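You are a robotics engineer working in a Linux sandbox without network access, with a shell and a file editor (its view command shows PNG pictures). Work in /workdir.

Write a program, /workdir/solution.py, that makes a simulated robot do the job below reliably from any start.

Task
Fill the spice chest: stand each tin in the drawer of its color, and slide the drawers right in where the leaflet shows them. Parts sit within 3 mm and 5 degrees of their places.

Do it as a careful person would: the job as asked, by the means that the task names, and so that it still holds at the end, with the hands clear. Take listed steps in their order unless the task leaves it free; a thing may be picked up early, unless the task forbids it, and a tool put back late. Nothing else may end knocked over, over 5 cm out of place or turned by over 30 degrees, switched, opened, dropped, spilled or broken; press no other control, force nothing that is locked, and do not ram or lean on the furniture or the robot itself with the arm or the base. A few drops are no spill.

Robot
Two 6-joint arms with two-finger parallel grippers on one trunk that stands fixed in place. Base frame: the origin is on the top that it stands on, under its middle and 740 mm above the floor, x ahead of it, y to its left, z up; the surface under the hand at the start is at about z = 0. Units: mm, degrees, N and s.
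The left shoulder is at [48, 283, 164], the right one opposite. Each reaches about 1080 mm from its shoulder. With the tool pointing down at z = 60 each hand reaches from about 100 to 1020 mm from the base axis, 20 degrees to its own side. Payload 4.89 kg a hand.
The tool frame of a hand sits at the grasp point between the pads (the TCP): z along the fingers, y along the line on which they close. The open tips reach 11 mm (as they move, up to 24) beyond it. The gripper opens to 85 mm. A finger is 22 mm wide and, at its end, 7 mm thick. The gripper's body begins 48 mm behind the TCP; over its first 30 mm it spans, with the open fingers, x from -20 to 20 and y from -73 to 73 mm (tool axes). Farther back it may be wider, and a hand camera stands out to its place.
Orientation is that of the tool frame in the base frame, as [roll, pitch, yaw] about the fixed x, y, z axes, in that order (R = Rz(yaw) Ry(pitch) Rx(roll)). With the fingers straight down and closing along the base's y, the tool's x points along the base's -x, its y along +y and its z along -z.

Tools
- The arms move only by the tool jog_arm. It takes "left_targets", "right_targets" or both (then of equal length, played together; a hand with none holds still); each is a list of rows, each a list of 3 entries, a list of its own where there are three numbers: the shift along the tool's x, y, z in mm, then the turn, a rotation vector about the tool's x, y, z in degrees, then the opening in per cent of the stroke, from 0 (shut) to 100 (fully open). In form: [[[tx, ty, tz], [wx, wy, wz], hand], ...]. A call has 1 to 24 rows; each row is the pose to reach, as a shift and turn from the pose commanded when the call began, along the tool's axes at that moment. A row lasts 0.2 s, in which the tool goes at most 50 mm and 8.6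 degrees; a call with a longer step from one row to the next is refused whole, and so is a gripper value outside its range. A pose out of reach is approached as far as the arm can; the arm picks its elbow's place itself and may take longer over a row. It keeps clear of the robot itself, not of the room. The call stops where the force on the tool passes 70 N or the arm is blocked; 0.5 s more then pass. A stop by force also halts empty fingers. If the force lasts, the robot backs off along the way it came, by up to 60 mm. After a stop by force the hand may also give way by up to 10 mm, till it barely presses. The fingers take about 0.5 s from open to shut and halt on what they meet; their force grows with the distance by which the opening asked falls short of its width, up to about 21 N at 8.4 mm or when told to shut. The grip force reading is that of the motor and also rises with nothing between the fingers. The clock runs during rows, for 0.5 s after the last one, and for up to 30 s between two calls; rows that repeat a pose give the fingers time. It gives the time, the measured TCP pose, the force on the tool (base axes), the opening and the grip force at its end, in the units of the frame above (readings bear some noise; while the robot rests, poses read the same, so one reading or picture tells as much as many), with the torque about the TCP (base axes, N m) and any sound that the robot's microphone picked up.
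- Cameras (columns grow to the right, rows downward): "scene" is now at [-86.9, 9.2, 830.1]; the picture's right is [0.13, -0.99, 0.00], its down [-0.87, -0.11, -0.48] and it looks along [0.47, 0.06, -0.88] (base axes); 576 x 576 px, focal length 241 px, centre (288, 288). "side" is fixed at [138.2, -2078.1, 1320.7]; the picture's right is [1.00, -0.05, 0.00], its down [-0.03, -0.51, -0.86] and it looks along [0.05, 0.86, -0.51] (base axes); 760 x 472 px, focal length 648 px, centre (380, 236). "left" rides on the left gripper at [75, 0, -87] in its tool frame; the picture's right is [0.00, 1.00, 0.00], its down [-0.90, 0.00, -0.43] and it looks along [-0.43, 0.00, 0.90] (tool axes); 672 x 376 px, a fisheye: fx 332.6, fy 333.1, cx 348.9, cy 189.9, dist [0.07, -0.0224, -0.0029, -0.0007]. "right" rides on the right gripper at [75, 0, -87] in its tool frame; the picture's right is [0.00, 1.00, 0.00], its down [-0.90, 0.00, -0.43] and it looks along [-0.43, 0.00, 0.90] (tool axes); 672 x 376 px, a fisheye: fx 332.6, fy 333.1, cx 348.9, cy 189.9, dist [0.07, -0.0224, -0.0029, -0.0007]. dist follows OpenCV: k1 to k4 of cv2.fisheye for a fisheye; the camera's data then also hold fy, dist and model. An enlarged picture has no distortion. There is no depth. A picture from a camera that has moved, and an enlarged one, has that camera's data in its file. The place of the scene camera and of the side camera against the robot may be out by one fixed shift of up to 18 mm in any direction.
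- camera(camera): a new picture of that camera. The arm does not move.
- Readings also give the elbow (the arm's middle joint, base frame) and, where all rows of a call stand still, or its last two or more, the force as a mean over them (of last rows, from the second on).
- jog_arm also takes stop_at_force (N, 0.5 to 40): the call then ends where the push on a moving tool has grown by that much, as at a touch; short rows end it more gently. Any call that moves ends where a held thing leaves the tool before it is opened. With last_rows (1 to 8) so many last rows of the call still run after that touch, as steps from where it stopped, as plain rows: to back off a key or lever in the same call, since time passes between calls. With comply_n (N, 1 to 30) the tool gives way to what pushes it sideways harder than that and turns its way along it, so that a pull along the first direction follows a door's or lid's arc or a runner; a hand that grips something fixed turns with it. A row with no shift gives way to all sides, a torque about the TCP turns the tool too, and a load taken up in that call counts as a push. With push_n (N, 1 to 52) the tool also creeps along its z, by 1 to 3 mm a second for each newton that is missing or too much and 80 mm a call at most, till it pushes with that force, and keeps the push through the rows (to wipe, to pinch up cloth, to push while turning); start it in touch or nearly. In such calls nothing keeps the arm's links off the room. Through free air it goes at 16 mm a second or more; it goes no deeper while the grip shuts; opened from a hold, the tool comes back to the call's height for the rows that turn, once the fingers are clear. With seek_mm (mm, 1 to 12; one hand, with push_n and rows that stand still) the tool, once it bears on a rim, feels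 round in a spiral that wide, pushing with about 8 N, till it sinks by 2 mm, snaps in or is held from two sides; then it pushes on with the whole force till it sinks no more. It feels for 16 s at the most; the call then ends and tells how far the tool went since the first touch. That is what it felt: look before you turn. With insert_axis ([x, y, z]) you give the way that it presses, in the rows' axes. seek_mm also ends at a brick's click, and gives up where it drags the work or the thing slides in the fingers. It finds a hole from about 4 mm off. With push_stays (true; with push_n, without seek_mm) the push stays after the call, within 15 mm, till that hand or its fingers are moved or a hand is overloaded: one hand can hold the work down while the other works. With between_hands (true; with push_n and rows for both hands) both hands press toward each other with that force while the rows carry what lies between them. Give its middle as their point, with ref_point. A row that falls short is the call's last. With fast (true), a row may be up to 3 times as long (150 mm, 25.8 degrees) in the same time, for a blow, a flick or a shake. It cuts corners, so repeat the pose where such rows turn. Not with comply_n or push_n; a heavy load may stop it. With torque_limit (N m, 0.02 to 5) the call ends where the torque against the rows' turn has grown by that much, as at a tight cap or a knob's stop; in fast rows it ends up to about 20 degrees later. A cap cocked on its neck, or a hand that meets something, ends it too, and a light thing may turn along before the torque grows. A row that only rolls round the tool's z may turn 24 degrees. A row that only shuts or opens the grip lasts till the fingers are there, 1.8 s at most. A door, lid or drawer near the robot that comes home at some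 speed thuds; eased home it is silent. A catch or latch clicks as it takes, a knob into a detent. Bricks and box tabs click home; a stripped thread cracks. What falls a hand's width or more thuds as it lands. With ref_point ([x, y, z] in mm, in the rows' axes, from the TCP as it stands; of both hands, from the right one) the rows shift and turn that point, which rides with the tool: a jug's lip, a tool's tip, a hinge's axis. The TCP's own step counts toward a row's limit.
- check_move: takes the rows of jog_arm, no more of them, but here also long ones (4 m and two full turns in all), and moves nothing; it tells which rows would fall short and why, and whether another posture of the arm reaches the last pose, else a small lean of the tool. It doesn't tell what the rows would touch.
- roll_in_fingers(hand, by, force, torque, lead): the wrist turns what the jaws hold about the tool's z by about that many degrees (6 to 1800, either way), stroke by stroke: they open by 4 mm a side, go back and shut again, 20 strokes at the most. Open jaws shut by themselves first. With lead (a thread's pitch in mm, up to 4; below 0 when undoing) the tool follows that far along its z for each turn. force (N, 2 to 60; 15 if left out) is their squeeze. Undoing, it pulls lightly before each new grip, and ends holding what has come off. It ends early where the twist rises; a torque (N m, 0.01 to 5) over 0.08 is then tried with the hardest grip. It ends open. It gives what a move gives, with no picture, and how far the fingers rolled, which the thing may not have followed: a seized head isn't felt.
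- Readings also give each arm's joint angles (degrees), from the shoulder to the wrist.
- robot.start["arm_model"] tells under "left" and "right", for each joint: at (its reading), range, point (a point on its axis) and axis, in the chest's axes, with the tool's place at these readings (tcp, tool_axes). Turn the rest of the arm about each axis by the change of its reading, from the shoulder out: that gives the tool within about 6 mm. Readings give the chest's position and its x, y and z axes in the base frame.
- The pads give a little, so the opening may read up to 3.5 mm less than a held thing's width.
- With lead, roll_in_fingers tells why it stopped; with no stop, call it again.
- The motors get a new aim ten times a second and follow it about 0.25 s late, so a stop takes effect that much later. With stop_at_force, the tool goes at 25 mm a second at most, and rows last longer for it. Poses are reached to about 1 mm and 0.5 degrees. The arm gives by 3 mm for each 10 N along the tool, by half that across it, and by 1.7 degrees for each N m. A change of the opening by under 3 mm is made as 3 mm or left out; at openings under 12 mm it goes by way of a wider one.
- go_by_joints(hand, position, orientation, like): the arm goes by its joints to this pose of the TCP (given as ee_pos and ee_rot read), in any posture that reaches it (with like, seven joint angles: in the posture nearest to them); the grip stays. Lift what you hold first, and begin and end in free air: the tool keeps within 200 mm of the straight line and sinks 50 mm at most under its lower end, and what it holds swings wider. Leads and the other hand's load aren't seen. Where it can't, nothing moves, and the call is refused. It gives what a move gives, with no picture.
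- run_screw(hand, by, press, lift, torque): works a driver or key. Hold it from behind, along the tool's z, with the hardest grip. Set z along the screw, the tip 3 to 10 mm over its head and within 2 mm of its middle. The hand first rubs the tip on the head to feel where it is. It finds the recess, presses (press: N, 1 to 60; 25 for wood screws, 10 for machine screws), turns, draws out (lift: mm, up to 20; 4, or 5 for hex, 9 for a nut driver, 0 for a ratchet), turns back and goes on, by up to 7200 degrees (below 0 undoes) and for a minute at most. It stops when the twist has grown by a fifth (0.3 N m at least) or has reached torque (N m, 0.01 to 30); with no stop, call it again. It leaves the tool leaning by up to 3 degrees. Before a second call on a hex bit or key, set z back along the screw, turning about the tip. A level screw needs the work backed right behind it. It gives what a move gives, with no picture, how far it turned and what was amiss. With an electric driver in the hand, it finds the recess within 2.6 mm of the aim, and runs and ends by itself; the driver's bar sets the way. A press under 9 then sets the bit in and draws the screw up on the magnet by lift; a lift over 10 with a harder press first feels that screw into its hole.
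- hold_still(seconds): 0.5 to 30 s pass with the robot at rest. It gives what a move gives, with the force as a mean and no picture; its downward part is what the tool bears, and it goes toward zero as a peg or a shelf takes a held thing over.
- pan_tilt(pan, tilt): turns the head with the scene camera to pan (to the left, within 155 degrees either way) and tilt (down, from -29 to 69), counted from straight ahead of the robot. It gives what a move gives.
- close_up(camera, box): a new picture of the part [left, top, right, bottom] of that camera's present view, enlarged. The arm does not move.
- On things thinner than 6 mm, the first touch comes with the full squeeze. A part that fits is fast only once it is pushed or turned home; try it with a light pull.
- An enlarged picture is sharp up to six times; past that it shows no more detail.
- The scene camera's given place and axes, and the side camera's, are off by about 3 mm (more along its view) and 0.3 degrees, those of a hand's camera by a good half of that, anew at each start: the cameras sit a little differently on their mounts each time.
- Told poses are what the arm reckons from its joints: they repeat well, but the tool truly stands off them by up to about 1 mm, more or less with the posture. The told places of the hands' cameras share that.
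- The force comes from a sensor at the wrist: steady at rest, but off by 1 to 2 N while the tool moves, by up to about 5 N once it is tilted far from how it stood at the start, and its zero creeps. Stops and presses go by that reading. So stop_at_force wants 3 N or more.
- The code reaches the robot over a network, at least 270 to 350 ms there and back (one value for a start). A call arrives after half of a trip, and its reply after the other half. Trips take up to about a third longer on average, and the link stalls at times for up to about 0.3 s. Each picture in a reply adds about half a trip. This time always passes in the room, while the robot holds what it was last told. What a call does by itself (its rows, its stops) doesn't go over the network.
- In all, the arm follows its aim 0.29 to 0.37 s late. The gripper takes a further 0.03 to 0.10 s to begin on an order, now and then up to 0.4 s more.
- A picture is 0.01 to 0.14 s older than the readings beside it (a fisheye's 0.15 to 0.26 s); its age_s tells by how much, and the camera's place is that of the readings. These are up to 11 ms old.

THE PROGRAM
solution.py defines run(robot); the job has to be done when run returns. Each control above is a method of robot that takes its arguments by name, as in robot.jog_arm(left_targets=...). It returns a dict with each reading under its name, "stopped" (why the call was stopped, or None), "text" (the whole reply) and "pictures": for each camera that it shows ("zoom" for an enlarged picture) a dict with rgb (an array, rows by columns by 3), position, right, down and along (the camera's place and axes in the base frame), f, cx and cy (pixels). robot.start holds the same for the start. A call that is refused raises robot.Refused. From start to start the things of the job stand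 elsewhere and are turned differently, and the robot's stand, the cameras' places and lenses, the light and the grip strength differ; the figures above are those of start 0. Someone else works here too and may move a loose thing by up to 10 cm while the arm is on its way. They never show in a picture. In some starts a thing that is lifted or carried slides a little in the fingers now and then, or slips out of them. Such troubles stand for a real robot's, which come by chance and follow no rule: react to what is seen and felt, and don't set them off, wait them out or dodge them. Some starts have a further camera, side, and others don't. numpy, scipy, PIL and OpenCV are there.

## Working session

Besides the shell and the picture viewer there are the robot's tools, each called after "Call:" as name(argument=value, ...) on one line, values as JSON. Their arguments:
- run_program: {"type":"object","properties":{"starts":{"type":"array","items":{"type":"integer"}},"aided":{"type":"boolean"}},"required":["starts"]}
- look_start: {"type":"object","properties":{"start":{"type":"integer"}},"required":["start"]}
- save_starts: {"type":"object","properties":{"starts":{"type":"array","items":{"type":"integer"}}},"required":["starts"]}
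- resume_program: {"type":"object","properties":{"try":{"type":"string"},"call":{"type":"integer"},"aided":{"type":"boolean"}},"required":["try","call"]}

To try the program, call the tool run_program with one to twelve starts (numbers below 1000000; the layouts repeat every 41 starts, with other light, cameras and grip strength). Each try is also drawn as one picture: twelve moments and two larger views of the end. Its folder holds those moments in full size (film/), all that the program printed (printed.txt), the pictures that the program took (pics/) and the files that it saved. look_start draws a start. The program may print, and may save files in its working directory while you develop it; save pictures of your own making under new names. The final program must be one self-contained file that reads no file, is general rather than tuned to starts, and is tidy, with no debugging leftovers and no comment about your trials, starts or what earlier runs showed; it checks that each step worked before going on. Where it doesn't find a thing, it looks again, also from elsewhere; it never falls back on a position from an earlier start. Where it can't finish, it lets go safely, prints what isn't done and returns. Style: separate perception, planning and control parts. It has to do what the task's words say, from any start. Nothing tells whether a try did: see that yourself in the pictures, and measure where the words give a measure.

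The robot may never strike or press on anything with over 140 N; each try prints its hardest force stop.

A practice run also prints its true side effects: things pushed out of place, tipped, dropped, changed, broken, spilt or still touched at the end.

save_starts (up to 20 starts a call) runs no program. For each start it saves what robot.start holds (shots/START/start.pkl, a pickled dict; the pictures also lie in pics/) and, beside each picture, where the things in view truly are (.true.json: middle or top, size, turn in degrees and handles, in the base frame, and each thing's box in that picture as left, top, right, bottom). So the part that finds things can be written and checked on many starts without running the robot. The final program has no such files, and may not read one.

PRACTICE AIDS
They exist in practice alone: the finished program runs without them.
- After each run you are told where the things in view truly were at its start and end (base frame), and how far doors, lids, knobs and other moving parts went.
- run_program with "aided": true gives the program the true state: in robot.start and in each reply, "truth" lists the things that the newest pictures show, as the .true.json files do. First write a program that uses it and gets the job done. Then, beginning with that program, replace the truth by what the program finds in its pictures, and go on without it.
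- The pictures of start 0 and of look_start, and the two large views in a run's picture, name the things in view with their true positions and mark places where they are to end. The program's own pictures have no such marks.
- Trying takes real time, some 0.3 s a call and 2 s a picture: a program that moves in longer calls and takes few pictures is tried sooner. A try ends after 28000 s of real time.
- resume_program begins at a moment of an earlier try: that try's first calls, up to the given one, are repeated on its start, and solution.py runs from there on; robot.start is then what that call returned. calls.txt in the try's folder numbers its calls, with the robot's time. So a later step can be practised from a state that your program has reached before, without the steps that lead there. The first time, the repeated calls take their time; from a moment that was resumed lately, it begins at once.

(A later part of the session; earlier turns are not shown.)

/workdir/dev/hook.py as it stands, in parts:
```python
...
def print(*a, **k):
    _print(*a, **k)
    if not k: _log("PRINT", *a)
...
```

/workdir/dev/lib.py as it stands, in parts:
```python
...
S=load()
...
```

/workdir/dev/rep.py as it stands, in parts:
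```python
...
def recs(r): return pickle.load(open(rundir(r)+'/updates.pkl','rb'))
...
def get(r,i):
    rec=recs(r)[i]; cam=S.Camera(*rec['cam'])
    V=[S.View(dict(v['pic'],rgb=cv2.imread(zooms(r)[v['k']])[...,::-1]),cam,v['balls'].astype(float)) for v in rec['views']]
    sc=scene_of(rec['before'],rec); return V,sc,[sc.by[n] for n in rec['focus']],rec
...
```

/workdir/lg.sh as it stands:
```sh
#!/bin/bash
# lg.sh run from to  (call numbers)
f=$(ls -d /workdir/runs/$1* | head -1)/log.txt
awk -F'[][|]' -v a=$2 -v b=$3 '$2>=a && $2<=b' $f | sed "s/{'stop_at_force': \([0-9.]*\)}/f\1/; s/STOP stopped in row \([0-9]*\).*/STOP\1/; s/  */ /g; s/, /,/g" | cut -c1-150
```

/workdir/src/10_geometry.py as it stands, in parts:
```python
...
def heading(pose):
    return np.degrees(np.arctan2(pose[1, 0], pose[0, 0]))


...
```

View /workdir/runs/013_start18/film.png

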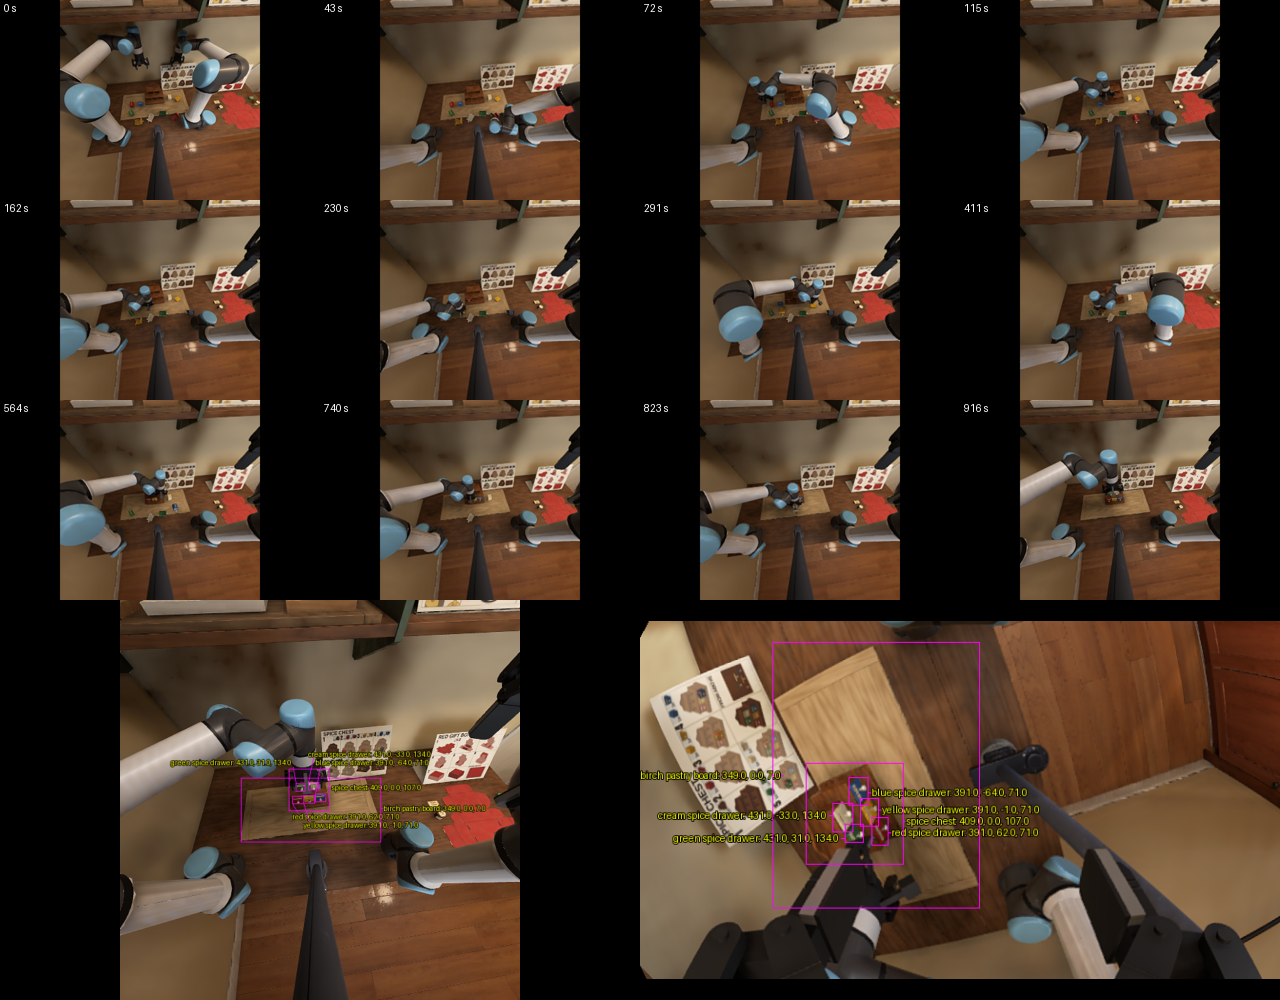

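```bash
cd /workdir && ./lg.sh 013_start12 181 232
```

```text
[181|401] LOOK #35 0.2s held=None
[181|401] chest q0.85 [411.0,-1.0,107.0] d [0.4,-0.5,0.0] 0.1 err [1.7,-0.6,0.0] yaw 0.1 tilt 0.0/0
[181|401] blue drawer q0.93 [391.0,-65.0,71.0] d [0.8,-1.6,0.0] 0.3 err [0.5,-0.2,-0.5] yaw 0.3 tilt 0.0/0
[181|401] MOVE green drawer left -> [232.0,-79.0,14.0] w49.8 c12 lean 0
[182|404] jog l 2 [345.1,-63.2,156.8] err [-0.1,0.0,-0.1] 0.1 op 57.2 F [0.4,0.1,0.9] 
[183|408] jog l 15 [153.7,-118.1,100.0] err [0.4,0.2,0.7] 0.3 op 57.2 F [1.2,-0.3,0.3] 
[184|408] LOOK #36 0.5s held=None
[184|408] green drawer q0.86 [153.0,-105.0,29.0] d [-1.9,-0.3,0.0] 0.1 err [-0.3,-1.1,-0.5] yaw -0.5 tilt 0.0/0
[185|411] jog l 2 [153.7,-118.5,99.8] err [0.0,-0.4,-0.2] 0.5 op 62.4 F [0.8,0.5,0.5] 
[186|412] jog l 2 [151.6,-118.9,88.6] err [0.2,-0.2,-0.7] 0.3 op 62.4 F [1.2,0.5,0.5] 
[187|416] jog l 17 [151.2,-118.1,32.2] err [-0.2,0.6,2.9] 0.4 op 62.4 F [0.0,-0.3,2.2] f6 STOP17
[188|418] jog l 5 [151.2,-118.4,102.6] err [-0.4,-0.4,0.4] 0.1 op 62.4 F [1.0,-0.1,0.2] 
[188|418] PRINT Green drawer: the fingers met something on their way down to the green drawer.
[188|418] MOVE green drawer left -> [232.0,-79.0,14.0] w49.8 c5 lean 0
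[189|420] jog l 1 [152.3,-106.4,98.8] err [-0.2,0.3,-0.5] 0.3 op 62.4 F [0.9,0.0,0.5] 
[190|420] LOOK #37 0.1s held=None
[190|420] green drawer q0.86 [153.0,-105.0,29.0] d [-0.0,-0.2,0.0] 0.0 err [-0.3,-1.4,-0.5] yaw -0.5 tilt 0.0/0
[191|422] jog l 2 [152.4,-106.6,89.7] err [-0.1,0.4,0.4] 0.6 op 62.4 F [1.1,-0.1,0.6] 
[192|427] jog l 17 [152.7,-107.6,32.2] err [0.2,-0.6,2.9] 0.5 op 62.4 F [1.0,0.3,1.9] f6 STOP17
[193|429] jog l 5 [152.6,-107.1,102.1] err [0.4,0.6,-0.1] 0.5 op 62.4 F [1.4,-0.3,0.2] 
[193|429] PRINT Green drawer: the fingers met something on their way down to the green drawer.
[193|429] MOVE green drawer left -> [232.0,-79.0,14.0] w49.8 c5 lean 0
[194|431] jog l 1 [152.7,-107.3,99.6] err [0.2,-0.3,0.3] 0.2 op 62.4 F [1.3,-0.5,0.6] 
[195|431] LOOK #38 0.1s held=None
[195|431] green drawer q0.86 [153.0,-105.0,29.0] d [0.0,0.1,0.0] 0.1 err [-0.3,-1.3,-0.5] yaw -0.5 tilt 0.0/0
[196|433] jog l 2 [152.6,-107.3,89.1] err [0.0,-0.4,-0.2] 0.4 op 62.4 F [1.7,0.4,0.7] 
[197|437] jog l 17 [152.4,-106.1,32.5] err [-0.2,0.8,3.2] 0.1 op 62.4 F [0.6,0.2,1.8] f6 STOP17
[198|439] jog l 5 [152.5,-106.2,102.7] err [-0.0,-0.1,0.2] 0.1 op 62.4 F [0.7,0.0,0.1] 
[198|439] PRINT Green drawer: the fingers met something on their way down to the green drawer.
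[198|439] MOVE green drawer left -> [232.0,-79.0,14.0] w49.8 c5 lean 0
[199|446] jog l 24 [152.5,-106.9,99.4] err [-0.1,-0.0,-0.1] 0.3 op 62.4 F [1.0,0.1,0.1] 
[200|447] jog l 2 [152.5,-107.0,99.4] err [-0.1,-0.1,0.1] 0.1 op 62.4 F [1.6,-0.4,0.1] 
[201|447] LOOK #39 1.0s held=None
[201|447] green drawer q0.89 [152.0,-104.0,29.0] d [-0.3,0.9,0.0] 0.2 err [-0.6,-0.4,-0.5] yaw -0.4 tilt 0.0/0
[202|450] jog l 2 [152.4,-105.9,89.3] err [0.2,0.0,-0.0] 0.5 op 62.4 F [0.8,-0.2,0.7] 
[203|454] jog l 17 [152.2,-106.6,32.4] err [-0.0,-0.7,3.1] 0.3 op 62.4 F [0.3,0.2,2.5] f6 STOP17
[204|456] jog l 5 [152.1,-106.2,101.3] err [0.1,0.4,-1.1] 0.1 op 62.4 F [1.2,-0.3,0.5] 
[204|456] PRINT Green drawer: the fingers met something on their way down to the green drawer.
[204|456] MOVE green drawer left -> [232.0,-79.0,14.0] w49.8 c5 lean 0
[205|458] jog l 1 [152.3,-106.2,99.7] err [0.1,-0.3,0.4] 0.5 op 62.4 F [1.0,-0.5,0.7] 
[206|458] LOOK #40 0.1s held=None
[206|458] green drawer q0.87 [152.0,-105.0,29.0] d [-0.2,-0.2,-0.0] 0.0 err [-0.8,-0.5,-0.5] yaw -0.4 tilt 0.0/0
[207|460] jog l 2 [152.2,-106.1,89.6] err [0.1,0.0,0.3] 0.2 op 62.4 F [0.8,-0.4,0.6] 
[208|465] jog l 17 [152.2,-105.6,32.4] err [0.1,0.5,3.1] 0.3 op 62.4 F [0.2,0.0,0.9] f6 STOP17
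[209|467] jog l 5 [152.0,-105.4,102.7] err [-0.2,0.3,0.3] 0.1 op 62.4 F [1.0,-0.1,0.0] 
[209|467] PRINT Green drawer: the fingers met something on their way down to the green drawer.
[209|467] MOVE green drawer left -> [232.0,-79.0,14.0] w49.8 c12 lean 0
[210|473] jog l 24 [150.9,-118.1,99.1] err [-0.1,-0.6,-0.4] 0.4 op 62.4 F [0.9,-0.1,0.6] 
[211|474] jog l 2 [150.7,-118.2,100.0] err [-0.3,-0.1,0.7] 0.6 op 62.4 F [1.2,0.3,0.3] 
[212|474] LOOK #41 0.4s held=None
[212|474] green drawer q0.86 [153.0,-105.0,29.0] d [0.7,-0.6,0.0] 0.0 err [-0.1,-1.2,-0.5] yaw -0.4 tilt 0.0/0
[213|477] jog l 2 [151.7,-118.9,88.7] err [0.1,-0.2,-0.6] 0.1 op 62.4 F [0.5,0.2,1.1] 
[214|481] jog l 17 [152.2,-118.5,32.2] err [0.6,0.2,2.9] 0.2 op 62.4 F [-0.2,0.0,3.1] f6 STOP17
[215|483] jog l 5 [152.2,-118.0,102.2] err [0.2,0.4,0.0] 0.2 op 62.4 F [1.0,0.0,0.1] 
[215|483] PRINT Green drawer: the fingers met something on their way down to the green drawer.
[215|483] MOVE green drawer left -> [232.0,-79.0,14.0] w49.8 c12 lean 0
[216|490] jog l 24 [151.7,-118.6,99.3] err [0.1,0.1,-0.1] 0.5 op 62.4 F [0.6,0.3,0.4] 
[217|491] jog l 2 [151.7,-119.3,99.0] err [0.1,-0.6,-0.3] 0.2 op 62.4 F [1.4,0.2,0.2] 
[218|491] LOOK #42 0.1s held=None
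[218|491] green drawer q0.88 [152.0,-104.0,29.0] d [-0.6,0.8,-0.0] 0.0 err [-0.7,-0.4,-0.5] yaw -0.4 tilt 0.0/0
[219|493] jog l 2 [150.5,-117.9,88.9] err [-0.6,0.1,-0.4] 0.5 op 62.4 F [0.4,0.2,0.7] 
[220|498] jog l 17 [151.8,-117.6,31.8] err [0.7,0.4,2.5] 0.6 op 62.8 F [0.5,0.5,5.4] f6 
[221|500] jog l 2 [152.3,-117.7,32.7] err [0.5,-0.1,0.9] 0.2 op 50.1 F [3.2,-0.8,8.2] 
[222|502] jog l 6 [150.4,-117.5,102.8] err [-0.7,0.5,-2.5] 0.4 op 50.1 F [1.2,-0.3,-0.3] 
[223|504] jog l 5 [232.5,-114.2,122.6] err [0.2,-0.2,-0.1] 0.2 op 50.1 F [0.8,-0.2,0.0] 
[224|504] LOOK #43 1.1s held=green drawer
[224|504] green drawer q0.86 [232.0,-101.0,119.0] d [-0.1,0.4,0.3] 0.1 err [-0.2,-0.7,0.7] yaw 0.0 tilt 0.3/0
[225|507] jog l 3 [232.4,-114.5,103.2] err [-0.0,-0.0,-0.2] 0.1 op 50.1 F [1.4,-0.4,0.3] 
[226|510] jog l 11 [232.6,-115.0,58.2] err [0.2,-0.5,-0.2] 0.3 op 50.1 F [1.2,0.0,0.3] f6 
[227|510] LOOK #44 0.1s held=green drawer
[227|510] green drawer q0.87 [232.0,-101.0,54.0] d [-0.0,-0.0,-0.1] 0.1 err [-0.7,-0.2,0.3] yaw 0.0 tilt 0.3/0
[228|512] jog l 1 [232.6,-115.1,58.2] err [0.1,-0.7,-0.2] 0.2 op 50.1 F [1.2,0.0,0.5] 
[229|515] jog l 9 [232.4,-114.0,47.0] err [-0.1,0.4,4.6] 0.2 op 50.1 F [1.1,-0.1,1.1] f4 STOP8
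[230|516] jog l 2 [232.4,-114.0,47.0] err [0.0,0.0,0.0] 0.0 op 68.0 F [1.0,-0.3,0.3] 
[231|518] jog l 5 [231.9,-113.3,117.5] err [-0.6,0.7,0.5] 0.0 op 68.0 F [1.3,0.3,0.4] 
[232|518] LOOK #45 0.1s held=None
[232|518] green drawer q0.88 [232.0,-100.0,42.0] d [-0.1,0.0,-0.6] 0.2 err [0.2,-0.4,-0.5] yaw -0.1 tilt 0.0/0
[232|518] MOVE green tin left -> green drawer w38.0 c1 lean 30
```

```bash
cd /workdir && ./lg.sh 013_start18 78 178; cat dev/rep.py | head -40
```

```text
[78|173] LOOK #15 0.2s held=None
[78|173] chest q0.82 [410.0,0.0,107.0] d [0.1,0.3,0.0] 0.0 err [0.7,0.3,0.0] yaw 0.0 tilt 0.0/0
[78|173] red drawer q0.93 [391.0,63.0,71.0] d [0.7,-1.0,0.0] 0.1 err [0.0,0.5,-0.5] yaw -0.1 tilt 0.0/0
[78|173] MOVE yellow drawer left -> [230.0,140.0,14.0] w49.8 c5 lean 0
[79|176] jog l 2 [344.9,62.9,156.4] err [-0.2,0.0,-0.2] 0.0 op 62.3 F [0.4,-0.1,-0.2] 
[80|180] jog l 14 [147.9,184.2,99.0] err [-0.2,-0.3,-0.3] 0.3 op 62.3 F [0.4,-0.8,0.0] 
[81|180] LOOK #16 0.1s held=None
[81|180] yellow drawer q0.91 [148.0,180.0,29.0] d [-0.5,-2.5,0.0] 0.2 err [-0.3,-0.6,-0.5] yaw -0.1 tilt 0.0/0
[82|182] jog l 2 [147.7,181.9,89.4] err [0.1,-0.1,0.1] 0.2 op 62.3 F [-0.2,-0.1,0.2] 
[83|186] jog l 17 [147.7,182.1,29.1] err [0.1,0.1,-0.2] 0.3 op 62.3 F [0.6,-0.6,-0.1] f6 
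[84|188] jog l 2 [147.7,182.1,29.2] err [0.0,0.0,0.1] 0.0 op 50.0 F [0.4,-0.1,-0.3] 
[85|190] jog l 6 [146.6,181.8,105.6] err [-1.0,-0.2,0.3] 0.2 op 50.0 F [0.1,-0.1,-0.5] 
[86|192] jog l 14 [166.9,173.9,107.6] err [-85.9,33.6,-11.6] 74.4 op 0.0 F [0.2,-0.6,-0.2] STOP4
[87|194] jog l 2 [166.9,173.9,107.7] err [0.0,0.0,0.1] 0.1 op 68.4 F [0.2,-0.2,-0.2] 
[87|194] PRINT Yellow drawer: the yellow drawer slipped out of the fingers.
[88|195] jog l 2 [166.9,173.9,107.6] err [0.0,0.0,-0.1] 0.0 op 85.1 F [0.0,-0.1,-0.3] 
[89|198] jog l 12 [190.1,127.2,260.5] err [0.1,-0.1,0.5] 0.2 op 85.1 F [0.5,0.1,-0.6] 
[91|201] jog l 4 [189.7,216.6,259.8] err [-0.3,-0.7,-0.2] 0.2 op 85.1 F [0.1,-0.4,-0.3] 
[92|201] LOOK #17 1.0s held=None
[92|201] yellow drawer q-1.00 [151.0,180.0,28.0] d [-15.4,7.6,-16.5] 14.0 err [0.1,-0.1,-0.5] yaw 0.4 tilt 0.0/0
[92|201] MOVE yellow drawer left -> [230.0,140.0,14.0] w6.8 c12 lean 0
[93|204] jog l 2 [189.9,216.8,259.8] err [0.2,0.2,0.0] 0.1 op 25.3 F [-0.2,-0.4,-0.5] 
[94|207] jog l 6 [149.8,156.2,128.7] err [-0.6,1.1,-0.1] 0.4 op 25.3 F [0.6,-0.6,0.1] 
[95|207] LOOK #18 0.1s held=None
[95|207] yellow drawer q0.95 [151.0,180.0,28.0] d [0.1,0.1,0.0] 0.2 err [0.2,-0.0,-0.5] yaw 0.7 tilt 0.0/0
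[96|209] jog l 2 [150.7,154.9,118.4] err [0.0,-0.3,-0.4] 0.2 op 25.3 F [-0.1,-0.7,0.1] 
[97|213] jog l 17 [151.2,154.5,58.8] err [0.5,-0.7,-0.0] 0.3 op 25.3 F [0.2,-0.6,0.1] f6 
[98|214] jog l 2 [151.2,154.5,58.9] err [0.0,0.0,0.1] 0.1 op 6.8 F [0.3,-1.1,0.2] 
[99|217] jog l 6 [150.4,156.0,135.1] err [-0.3,0.8,0.3] 0.5 op 6.8 F [0.5,-0.4,-0.9] 
[100|220] jog l 14 [226.5,139.8,148.8] err [0.2,0.1,-0.1] 0.6 op 6.8 F [-0.1,-0.8,-0.5] 
[101|220] LOOK #19 0.1s held=yellow drawer
[101|220] yellow drawer q0.94 [252.0,141.0,119.0] d [0.0,0.0,0.3] 0.0 err [-0.2,-0.3,0.8] yaw 0.2 tilt 0.1/0
[101|220] blue tin q0.77 [345.0,163.0,36.0] d [0.9,-3.3,0.0] 1.9 err [1.3,-1.0,-0.0] yaw -1.0 tilt 0.0/0
[102|222] jog l 3 [226.5,139.7,130.0] err [0.2,0.1,0.3] 0.4 op 6.8 F [-0.1,-0.2,-0.2] 
[103|226] jog l 11 [226.5,139.7,84.6] err [0.2,0.1,-0.1] 0.4 op 6.8 F [0.2,-0.1,-0.3] f6 
[104|226] LOOK #20 0.1s held=yellow drawer
[104|226] yellow drawer q0.92 [252.0,140.0,55.0] d [0.1,-0.0,-0.0] 0.1 err [0.2,0.5,0.2] yaw 0.1 tilt 0.4/0
[105|227] jog l 1 [226.6,139.6,84.6] err [0.4,-0.1,-0.1] 0.2 op 6.8 F [0.0,0.1,0.2] 
[106|230] jog l 9 [226.0,139.4,73.1] err [-0.2,-0.3,4.4] 0.4 op 6.8 F [-0.1,-0.6,0.9] f4 STOP8
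[107|231] jog l 2 [226.0,139.4,73.1] err [0.0,0.0,0.0] 0.0 op 24.9 F [0.0,-0.4,0.5] 
[108|233] jog l 5 [225.7,139.6,142.7] err [-0.5,-0.3,-0.4] 0.0 op 24.9 F [0.1,-0.3,-0.2] 
[109|233] LOOK #21 0.1s held=None
[109|233] yellow drawer q0.93 [251.0,140.0,43.0] d [0.2,0.1,-0.3] 0.4 err [0.0,-0.1,-0.5] yaw 0.1 tilt 0.0/0
[109|233] MOVE yellow tin left -> yellow drawer w38.0 c1 lean 0
[110|236] jog l 2 [226.0,139.6,143.6] err [0.3,0.0,0.9] 0.0 op 56.0 F [-0.3,-0.5,-0.2] 
[111|239] jog l 12 [350.4,-262.3,129.1] err [-1.3,-0.1,-2.0] 0.4 op 56.0 F [-0.1,-0.3,-0.3] 
[112|239] LOOK #22 0.1s held=None
[112|239] yellow tin q0.92 [352.0,-265.0,36.0] d [0.2,-2.9,-0.0] 1.4 err [0.9,-0.1,-0.0] yaw -0.3 tilt 0.0/0
[113|241] jog l 1 [352.2,-265.2,121.7] err [0.3,-0.1,0.6] 0.3 op 56.0 F [-0.1,-0.4,-0.1] 
[114|245] jog l 17 [352.2,-264.6,60.7] err [0.3,0.5,-0.4] 0.3 op 56.0 F [0.2,-0.3,0.4] f6 
[115|247] jog l 2 [352.2,-264.6,60.8] err [0.0,0.0,0.1] 0.0 op 0.0 F [0.1,-0.4,0.4] 
[116|248] jog l 2 [352.2,-264.6,60.7] err [0.0,0.0,-0.1] 0.0 op 56.4 F [0.1,-0.3,0.5] 
[117|250] jog l 5 [352.0,-265.3,131.3] err [0.1,-1.0,0.6] 0.0 op 56.4 F [0.1,-0.6,-0.3] 
[117|250] PRINT Yellow tin: the fingers did not close on the yellow tin as they should.
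[117|250] MOVE yellow tin left -> yellow drawer w38.0 c1 lean 0
[118|252] jog l 1 [352.0,-265.3,131.0] err [0.1,-0.2,-0.1] 0.5 op 56.4 F [0.1,-0.7,-0.1] 
[119|252] LOOK #23 0.4s held=None
[119|252] yellow tin q0.14 [291.0,-337.0,36.0] d [-61.2,-71.6,-0.0] 1.2 err [0.8,-1.7,-0.0] yaw 1.9 tilt 0.0/0
[119|252] MOVE yellow tin left -> yellow drawer w38.0 c1 lean 0
[120|254] jog l 4 [290.3,-337.1,130.8] err [-0.5,-0.4,-0.3] 0.3 op 56.4 F [0.0,-0.3,-0.3] 
[121|254] LOOK #24 0.1s held=None
[121|254] yellow tin q0.90 [291.0,-336.0,36.0] d [0.5,1.0,0.0] 2.3 err [1.3,-0.7,-0.0] yaw -0.5 tilt 0.0/0
[122|256] jog l 2 [291.9,-335.5,121.6] err [0.6,0.2,0.5] 0.6 op 56.4 F [0.1,-0.3,0.6] 
[123|261] jog l 17 [291.4,-334.9,61.0] err [0.1,0.8,-0.1] 0.3 op 56.4 F [-0.1,-0.3,0.2] f6 
[124|262] jog l 2 [291.4,-335.3,61.6] err [0.0,-0.4,0.6] 0.4 op 38.0 F [-1.0,-0.8,2.8] 
[125|264] jog l 6 [290.5,-335.5,136.7] err [-0.8,0.2,-0.4] 0.3 op 0.0 F [0.0,-0.5,-0.2] STOP6
[126|266] jog l 2 [290.5,-335.5,136.6] err [0.0,0.0,-0.1] 0.0 op 56.4 F [0.1,-0.4,0.1] 
[126|266] PRINT Yellow tin: the yellow tin slipped out of the fingers.
[127|268] jog l 2 [290.5,-335.5,136.6] err [0.0,0.0,0.0] 0.0 op 85.1 F [0.1,-0.5,-0.4] 
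[128|271] jog l 10 [310.9,-380.9,260.1] err [0.1,-0.1,0.1] 0.2 op 85.1 F [0.1,-0.7,-0.3] 
[130|273] jog l 4 [311.3,-290.8,259.9] err [0.5,0.0,-0.1] 0.2 op 85.1 F [-0.2,-0.9,-0.1] 
[131|273] LOOK #25 0.2s held=None
[131|273] yellow tin q-1.00 [330.0,-313.0,33.0] d [39.2,22.8,-12.0] 89.7 err [0.0,0.9,-0.0] yaw 11.7 tilt 90.0/90
[131|273] MOVE yellow tin left -> [290.0,-169.0,33.0] w54.0 c5 lean 0
[132|276] jog l 2 [311.2,-291.1,259.7] err [-0.1,-0.3,-0.2] 0.1 op 72.4 F [-0.3,-0.9,-0.2] 
[133|278] jog l 6 [329.0,-312.8,119.6] err [-1.0,0.3,0.2] 0.4 op 72.4 F [0.0,-0.1,0.3] 
[134|278] LOOK #26 0.9s held=None
[134|278] yellow tin q0.80 [330.0,-313.0,33.0] d [0.3,0.2,-0.0] 0.2 err [0.3,1.1,-0.0] yaw 11.9 tilt 90.0/90
[135|281] jog l 2 [330.1,-313.2,109.1] err [-0.2,-0.3,-0.3] 0.3 op 72.4 F [-0.2,-0.3,0.2] 
[136|285] jog l 17 [330.6,-312.7,50.0] err [0.3,0.2,0.6] 0.3 op 72.4 F [-0.1,-0.8,0.1] f6 
[137|287] jog l 2 [330.5,-312.6,50.3] err [-0.1,0.1,0.3] 0.1 op 54.0 F [-0.3,-0.4,2.6] 
[138|289] jog l 6 [330.7,-312.6,124.8] err [0.4,0.3,-0.6] 0.4 op 54.0 F [-0.3,-0.3,-1.0] 
[139|291] jog l 7 [272.7,-182.1,125.2] err [1.2,-2.5,-1.1] 0.4 op 0.0 F [-0.3,-0.8,-0.4] STOP7
[140|293] jog l 2 [272.7,-182.0,125.1] err [0.0,0.1,-0.1] 0.1 op 72.4 F [-0.4,-0.8,-0.5] 
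[140|293] PRINT Yellow tin: the yellow tin slipped out of the fingers.
[141|294] jog l 2 [272.7,-182.0,125.1] err [0.0,0.0,0.0] 0.0 op 85.1 F [-0.5,-1.1,-0.3] 
[142|297] jog l 6 [292.4,-226.5,260.3] err [-0.1,0.9,0.3] 0.3 op 85.1 F [-0.7,-0.5,-0.3] 
[144|299] jog l 4 [292.3,-138.3,260.4] err [-0.2,-0.9,0.4] 0.1 op 85.1 F [-0.4,-0.6,-0.4] 
[145|299] LOOK #27 4.0s held=None
[145|299] yellow tin q-1.00 [273.0,-198.0,33.0] d [0.3,-15.4,-12.0] 179.9 err [-0.2,-0.7,-0.0] yaw 18.8 tilt 90.0/90
[145|299] MOVE yellow tin right -> [271.0,-180.0,14.0] w54.0 c5 lean 45
[146|308] jog l 17 [2.1,190.4,716.2] err [2.1,0.4,1.2] 0.1 op 85.1 F [0.3,0.2,0.3] 
[147|310] jog r 2 [1.4,-187.4,715.3] err [0.0,0.0,0.0] 0.0 op 72.0 F [0.1,0.2,-0.3] 
[148|314] jog r 18 [331.6,-212.2,93.5] err [-0.4,0.5,-0.6] 0.2 op 72.0 F [-1.5,-3.0,0.8] 
[149|314] LOOK #28 0.3s held=None
[149|314] yellow tin q0.83 [272.0,-198.0,33.0] d [-1.1,-0.6,0.0] 0.7 err [-1.3,-1.3,-0.0] yaw 19.6 tilt 90.0/90
[150|317] jog r 2 [324.7,-211.0,87.4] err [0.4,-0.1,0.4] 0.3 op 72.0 F [-0.2,-2.6,1.0] 
[151|321] jog r 17 [281.8,-201.2,44.9] err [-1.2,-0.2,0.3] 0.2 op 72.0 F [-0.6,-3.0,0.6] f6 
[152|323] jog r 2 [282.0,-201.2,45.2] err [0.2,0.0,0.3] 0.0 op 54.0 F [-0.7,-2.9,0.8] 
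[153|325] jog r 6 [283.3,-200.7,119.7] err [0.3,0.3,-0.9] 0.5 op 1.5 F [-1.1,-2.5,0.3] STOP6
[154|327] jog r 2 [283.3,-200.7,119.6] err [0.0,0.0,-0.1] 0.1 op 72.0 F [-1.0,-2.7,0.2] 
[154|327] PRINT Yellow tin: the yellow tin slipped out of the fingers.
[155|329] jog r 2 [283.3,-200.7,119.6] err [0.0,0.0,0.0] 0.0 op 85.1 F [-1.0,-2.7,0.5] 
[156|334] jog r 24 [292.4,-243.4,258.4] err [-0.4,-0.7,0.5] 0.3 op 85.1 F [-0.1,0.0,-0.6] 
[157|335] jog r 1 [292.6,-243.1,259.6] err [-0.3,0.2,-0.4] 0.3 op 85.1 F [-0.3,0.2,-0.8] 
[159|338] jog r 4 [293.1,-152.5,259.8] err [0.2,0.8,-0.2] 0.3 op 85.1 F [-0.4,-0.1,-0.5] 
[160|338] LOOK #29 0.5s held=None
[160|338] yellow tin q-1.00 [275.0,-198.0,33.0] d [2.0,0.3,-12.0] 0.6 err [-0.1,0.9,-0.0] yaw 16.5 tilt 90.0/90
[160|338] MOVE yellow tin right -> [271.0,-180.0,14.0] w54.0 c5 lean 45
[161|341] jog r 2 [293.1,-152.8,259.9] err [0.0,-0.3,0.1] 0.2 op 72.0 F [-0.4,-0.1,-0.4] 
[162|347] jog r 24 [334.1,-212.2,96.6] err [0.3,-0.7,0.0] 0.3 op 72.0 F [-0.8,-2.5,0.8] 
[163|348] jog r 1 [334.3,-211.9,94.8] err [-0.1,0.4,0.7] 0.3 op 72.0 F [-0.6,-2.4,1.2] 
[164|348] LOOK #30 0.3s held=None
[164|348] yellow tin q0.84 [273.0,-200.0,33.0] d [-1.6,-1.7,0.0] 0.8 err [-1.7,-0.8,-0.0] yaw 17.2 tilt 90.0/90
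[165|350] jog r 2 [326.0,-212.4,86.6] err [-0.1,-0.7,-0.4] 0.3 op 72.0 F [-0.1,-2.6,0.8] 
[166|354] jog r 17 [284.8,-202.4,45.0] err [0.1,-0.1,0.4] 0.5 op 72.0 F [-0.3,-2.8,1.2] f6 
[167|356] jog r 2 [284.7,-202.4,45.4] err [-0.1,0.0,0.4] 0.4 op 54.0 F [-0.8,-2.3,1.7] 
[168|358] jog r 6 [284.7,-202.2,119.7] err [0.0,0.1,-0.9] 0.4 op 54.0 F [-0.4,-2.5,-0.1] 
[169|362] jog r 14 [260.0,-173.1,124.3] err [-0.4,0.4,0.6] 0.5 op 54.0 F [-1.9,1.8,0.2] 
[170|362] LOOK #31 2.8s held=yellow tin
[170|362] yellow tin q0.94 [272.0,-181.0,112.0] d [1.3,-0.7,0.0] 5.8 err [1.0,-0.8,-0.9] yaw 0.5 tilt 5.8/1
[170|362] cream tin q0.88 [388.0,-181.0,36.0] d [-1.9,-3.0,-0.0] 0.1 err [-1.2,-0.8,-0.0] yaw -0.5 tilt 0.0/0
[171|367] jog r 3 [260.3,-174.0,105.3] err [0.0,-0.6,-0.7] 0.3 op 54.0 F [-1.9,1.8,-0.6] 
[172|370] jog r 11 [260.8,-173.2,61.5] err [0.5,0.2,0.5] 0.4 op 54.0 F [-2.0,1.7,-0.3] f6 
[173|370] LOOK #32 0.3s held=yellow tin
[173|370] yellow tin q0.92 [276.0,-183.0,46.0] d [4.3,-2.5,-2.8] 13.0 err [5.7,-3.8,-4.3] yaw -0.2 tilt 12.7/6
[174|373] jog r 4 [259.4,-172.4,67.4] err [-0.1,0.6,0.1] 0.2 op 54.0 F [-1.3,1.7,-0.9] 
[175|375] jog r 9 [259.5,-173.2,54.5] err [0.0,-0.2,3.2] 0.3 op 54.0 F [-1.0,1.5,0.6] f4 STOP9
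[176|377] jog r 2 [259.5,-173.2,54.4] err [0.0,0.0,-0.1] 0.0 op 72.0 F [-0.8,1.6,0.5] 
[177|379] jog r 5 [232.4,-157.7,117.0] err [-0.2,0.1,-0.2] 0.0 op 72.0 F [-0.8,0.9,-0.3] 
[178|379] LOOK #33 0.3s held=None
[178|379] yellow tin q0.90 [258.0,-173.0,36.0] d [-13.7,6.6,0.7] 0.2 err [-0.3,-0.4,-0.0] yaw 0.2 tilt 0.0/0
[178|379] MOVE yellow tin right -> yellow drawer w38.0 c1 lean 0
"replay of recorded scene updates"
import sys; sys.path.insert(0,'/workdir/dev')
from lib import *
import functools,time
@functools.cache
def rundir(r): return sorted(glob.glob(f'/workdir/runs/{r}*'))[0] if r[0]!='/' else r
@functools.cache
def recs(r): return pickle.load(open(rundir(r)+'/updates.pkl','rb'))
@functools.cache
def zooms(r): return sorted(glob.glob(rundir(r)+'/pics/*_zoom.png'),key=lambda p:int(p.split('/')[-1].split('_')[0]))
def scene_of(state,rec):
    sc=S.Scene(); sc.by={t.name:t for t in sc.things}
    for n,(p,l) in state.items(): sc.by[n].pose,sc.by[n].lost=p,l
    sc.held=sc.by.get(rec['held']); sc.room_origin=rec['origin']; return sc
def get(r,i):
    rec=recs(r)[i]; cam=S.Camera(*rec['cam'])
    V=[S.View(dict(v['pic'],rgb=cv2.imread(zooms(r)[v['k']])[...,::-1]),cam,v['balls'].astype(float)) for v in rec['views']]
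    sc=scene_of(rec['before'],rec); return V,sc,[sc.by[n] for n in rec['focus']],rec
def overlay(view,sc,things=None,k=1):
    im=canvas(view,k)
    for t in things or sc.things[1:]:
        if t.pose is not None and not t.lost and view.may_show(t.middle,t.shape.size): draw(im,view,t.shape,t.pose,sc.company(t.colour,[t]).screens,k=k)
    return im
def crop(view,im,pt,mm,size=440):
    k=im.shape[1]/view.open.shape[1]; c=(view.project(pt)+.5)*k; r=int(mm/view.pixel_size(pt)*k)
    return cv2.resize(cv2.getRectSubPix(im,(2*r,2*r),tuple(map(float,c))),(size,size),interpolation=cv2.INTER_AREA)
def err(t,rec):
    x=rec['truth'].get(t.name)
    if not x or t.pose is None: return None
    return np.array([*(t.middle-x['centre']),(S.heading(t.pose)-x['yaw'])%180-90,S.tilt(t.pose)-x['tilt']])
if __name__=='__main__':
    r=sys.argv[1]; ims=[]
    for a in sys.argv[2:]:
        V,sc,f,rec=get(r,int(a.rstrip('brn')))
        if a[-1]=='r': sc.update(V,f)
        elif a[-1]!='b': sc=scene_of(rec['after'],rec)
        for v in V:
            im=canvas(v) if a[-1]=='n' else overlay(v,sc); cv2.putText(im,a,(5,20),0,.6,(255,255,255)); ims.append(cv2.copyMakeBorder(im,0,672-im.shape[0],0,672-im.shape[1],0))
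    cv2.imwrite('/tmp/o.png',grid(ims,2 if len(ims)<5 else 3,None if len(ims)<5 else (500,500)))
```

```bash
cd /workdir && python3 dev/rep.py 013_start18 30 31 32 32n && cat > /tmp/b.py <<'E'
import sys; sys.path.insert(0,'/workdir/dev')
from rep import *
for r in sorted(glob.glob('/workdir/runs/01[23]_*')):
    R=recs(r); out=[]
    t=[x['truth'].get('birch pastry board') for x in R if x['truth'].get('birch pastry board')][0]
    p=R[-1]['after']['board'][0]
    print(r[-12:], np.round(p[:2,3]-t['centre'][:2],1), round(S.heading(p)-t['yaw']-90,2), t.get('size'))
E
python3 /tmp/b.py
```

```text
s/012_start0 [ 0.8 -0. ] 0.05 [760.0, 320.0, 14.0]
/012_start19 [ 0.6 -1.2] 0.06 [760.0, 320.0, 14.0]
s/012_start7 [-0.1  0.9] -0.07 [760.0, 320.0, 14.0]
/013_start12 [ 3.7 -0.5] -0.01 [760.0, 320.0, 14.0]
/013_start18 [1.3 3.2] 0.05 [760.0, 320.0, 14.0]
/013_start25 [ 1.5 -0.2] -0.13 [760.0, 320.0, 14.0]
/013_start31 [0.2 0.5] 0.03 [760.0, 320.0, 14.0]
/013_start35 [1.7 0.6] -0.02 [760.0, 320.0, 14.0]
s/013_start4 [ 1.2 -1.4] 0.06 [760.0, 320.0, 14.0]
```

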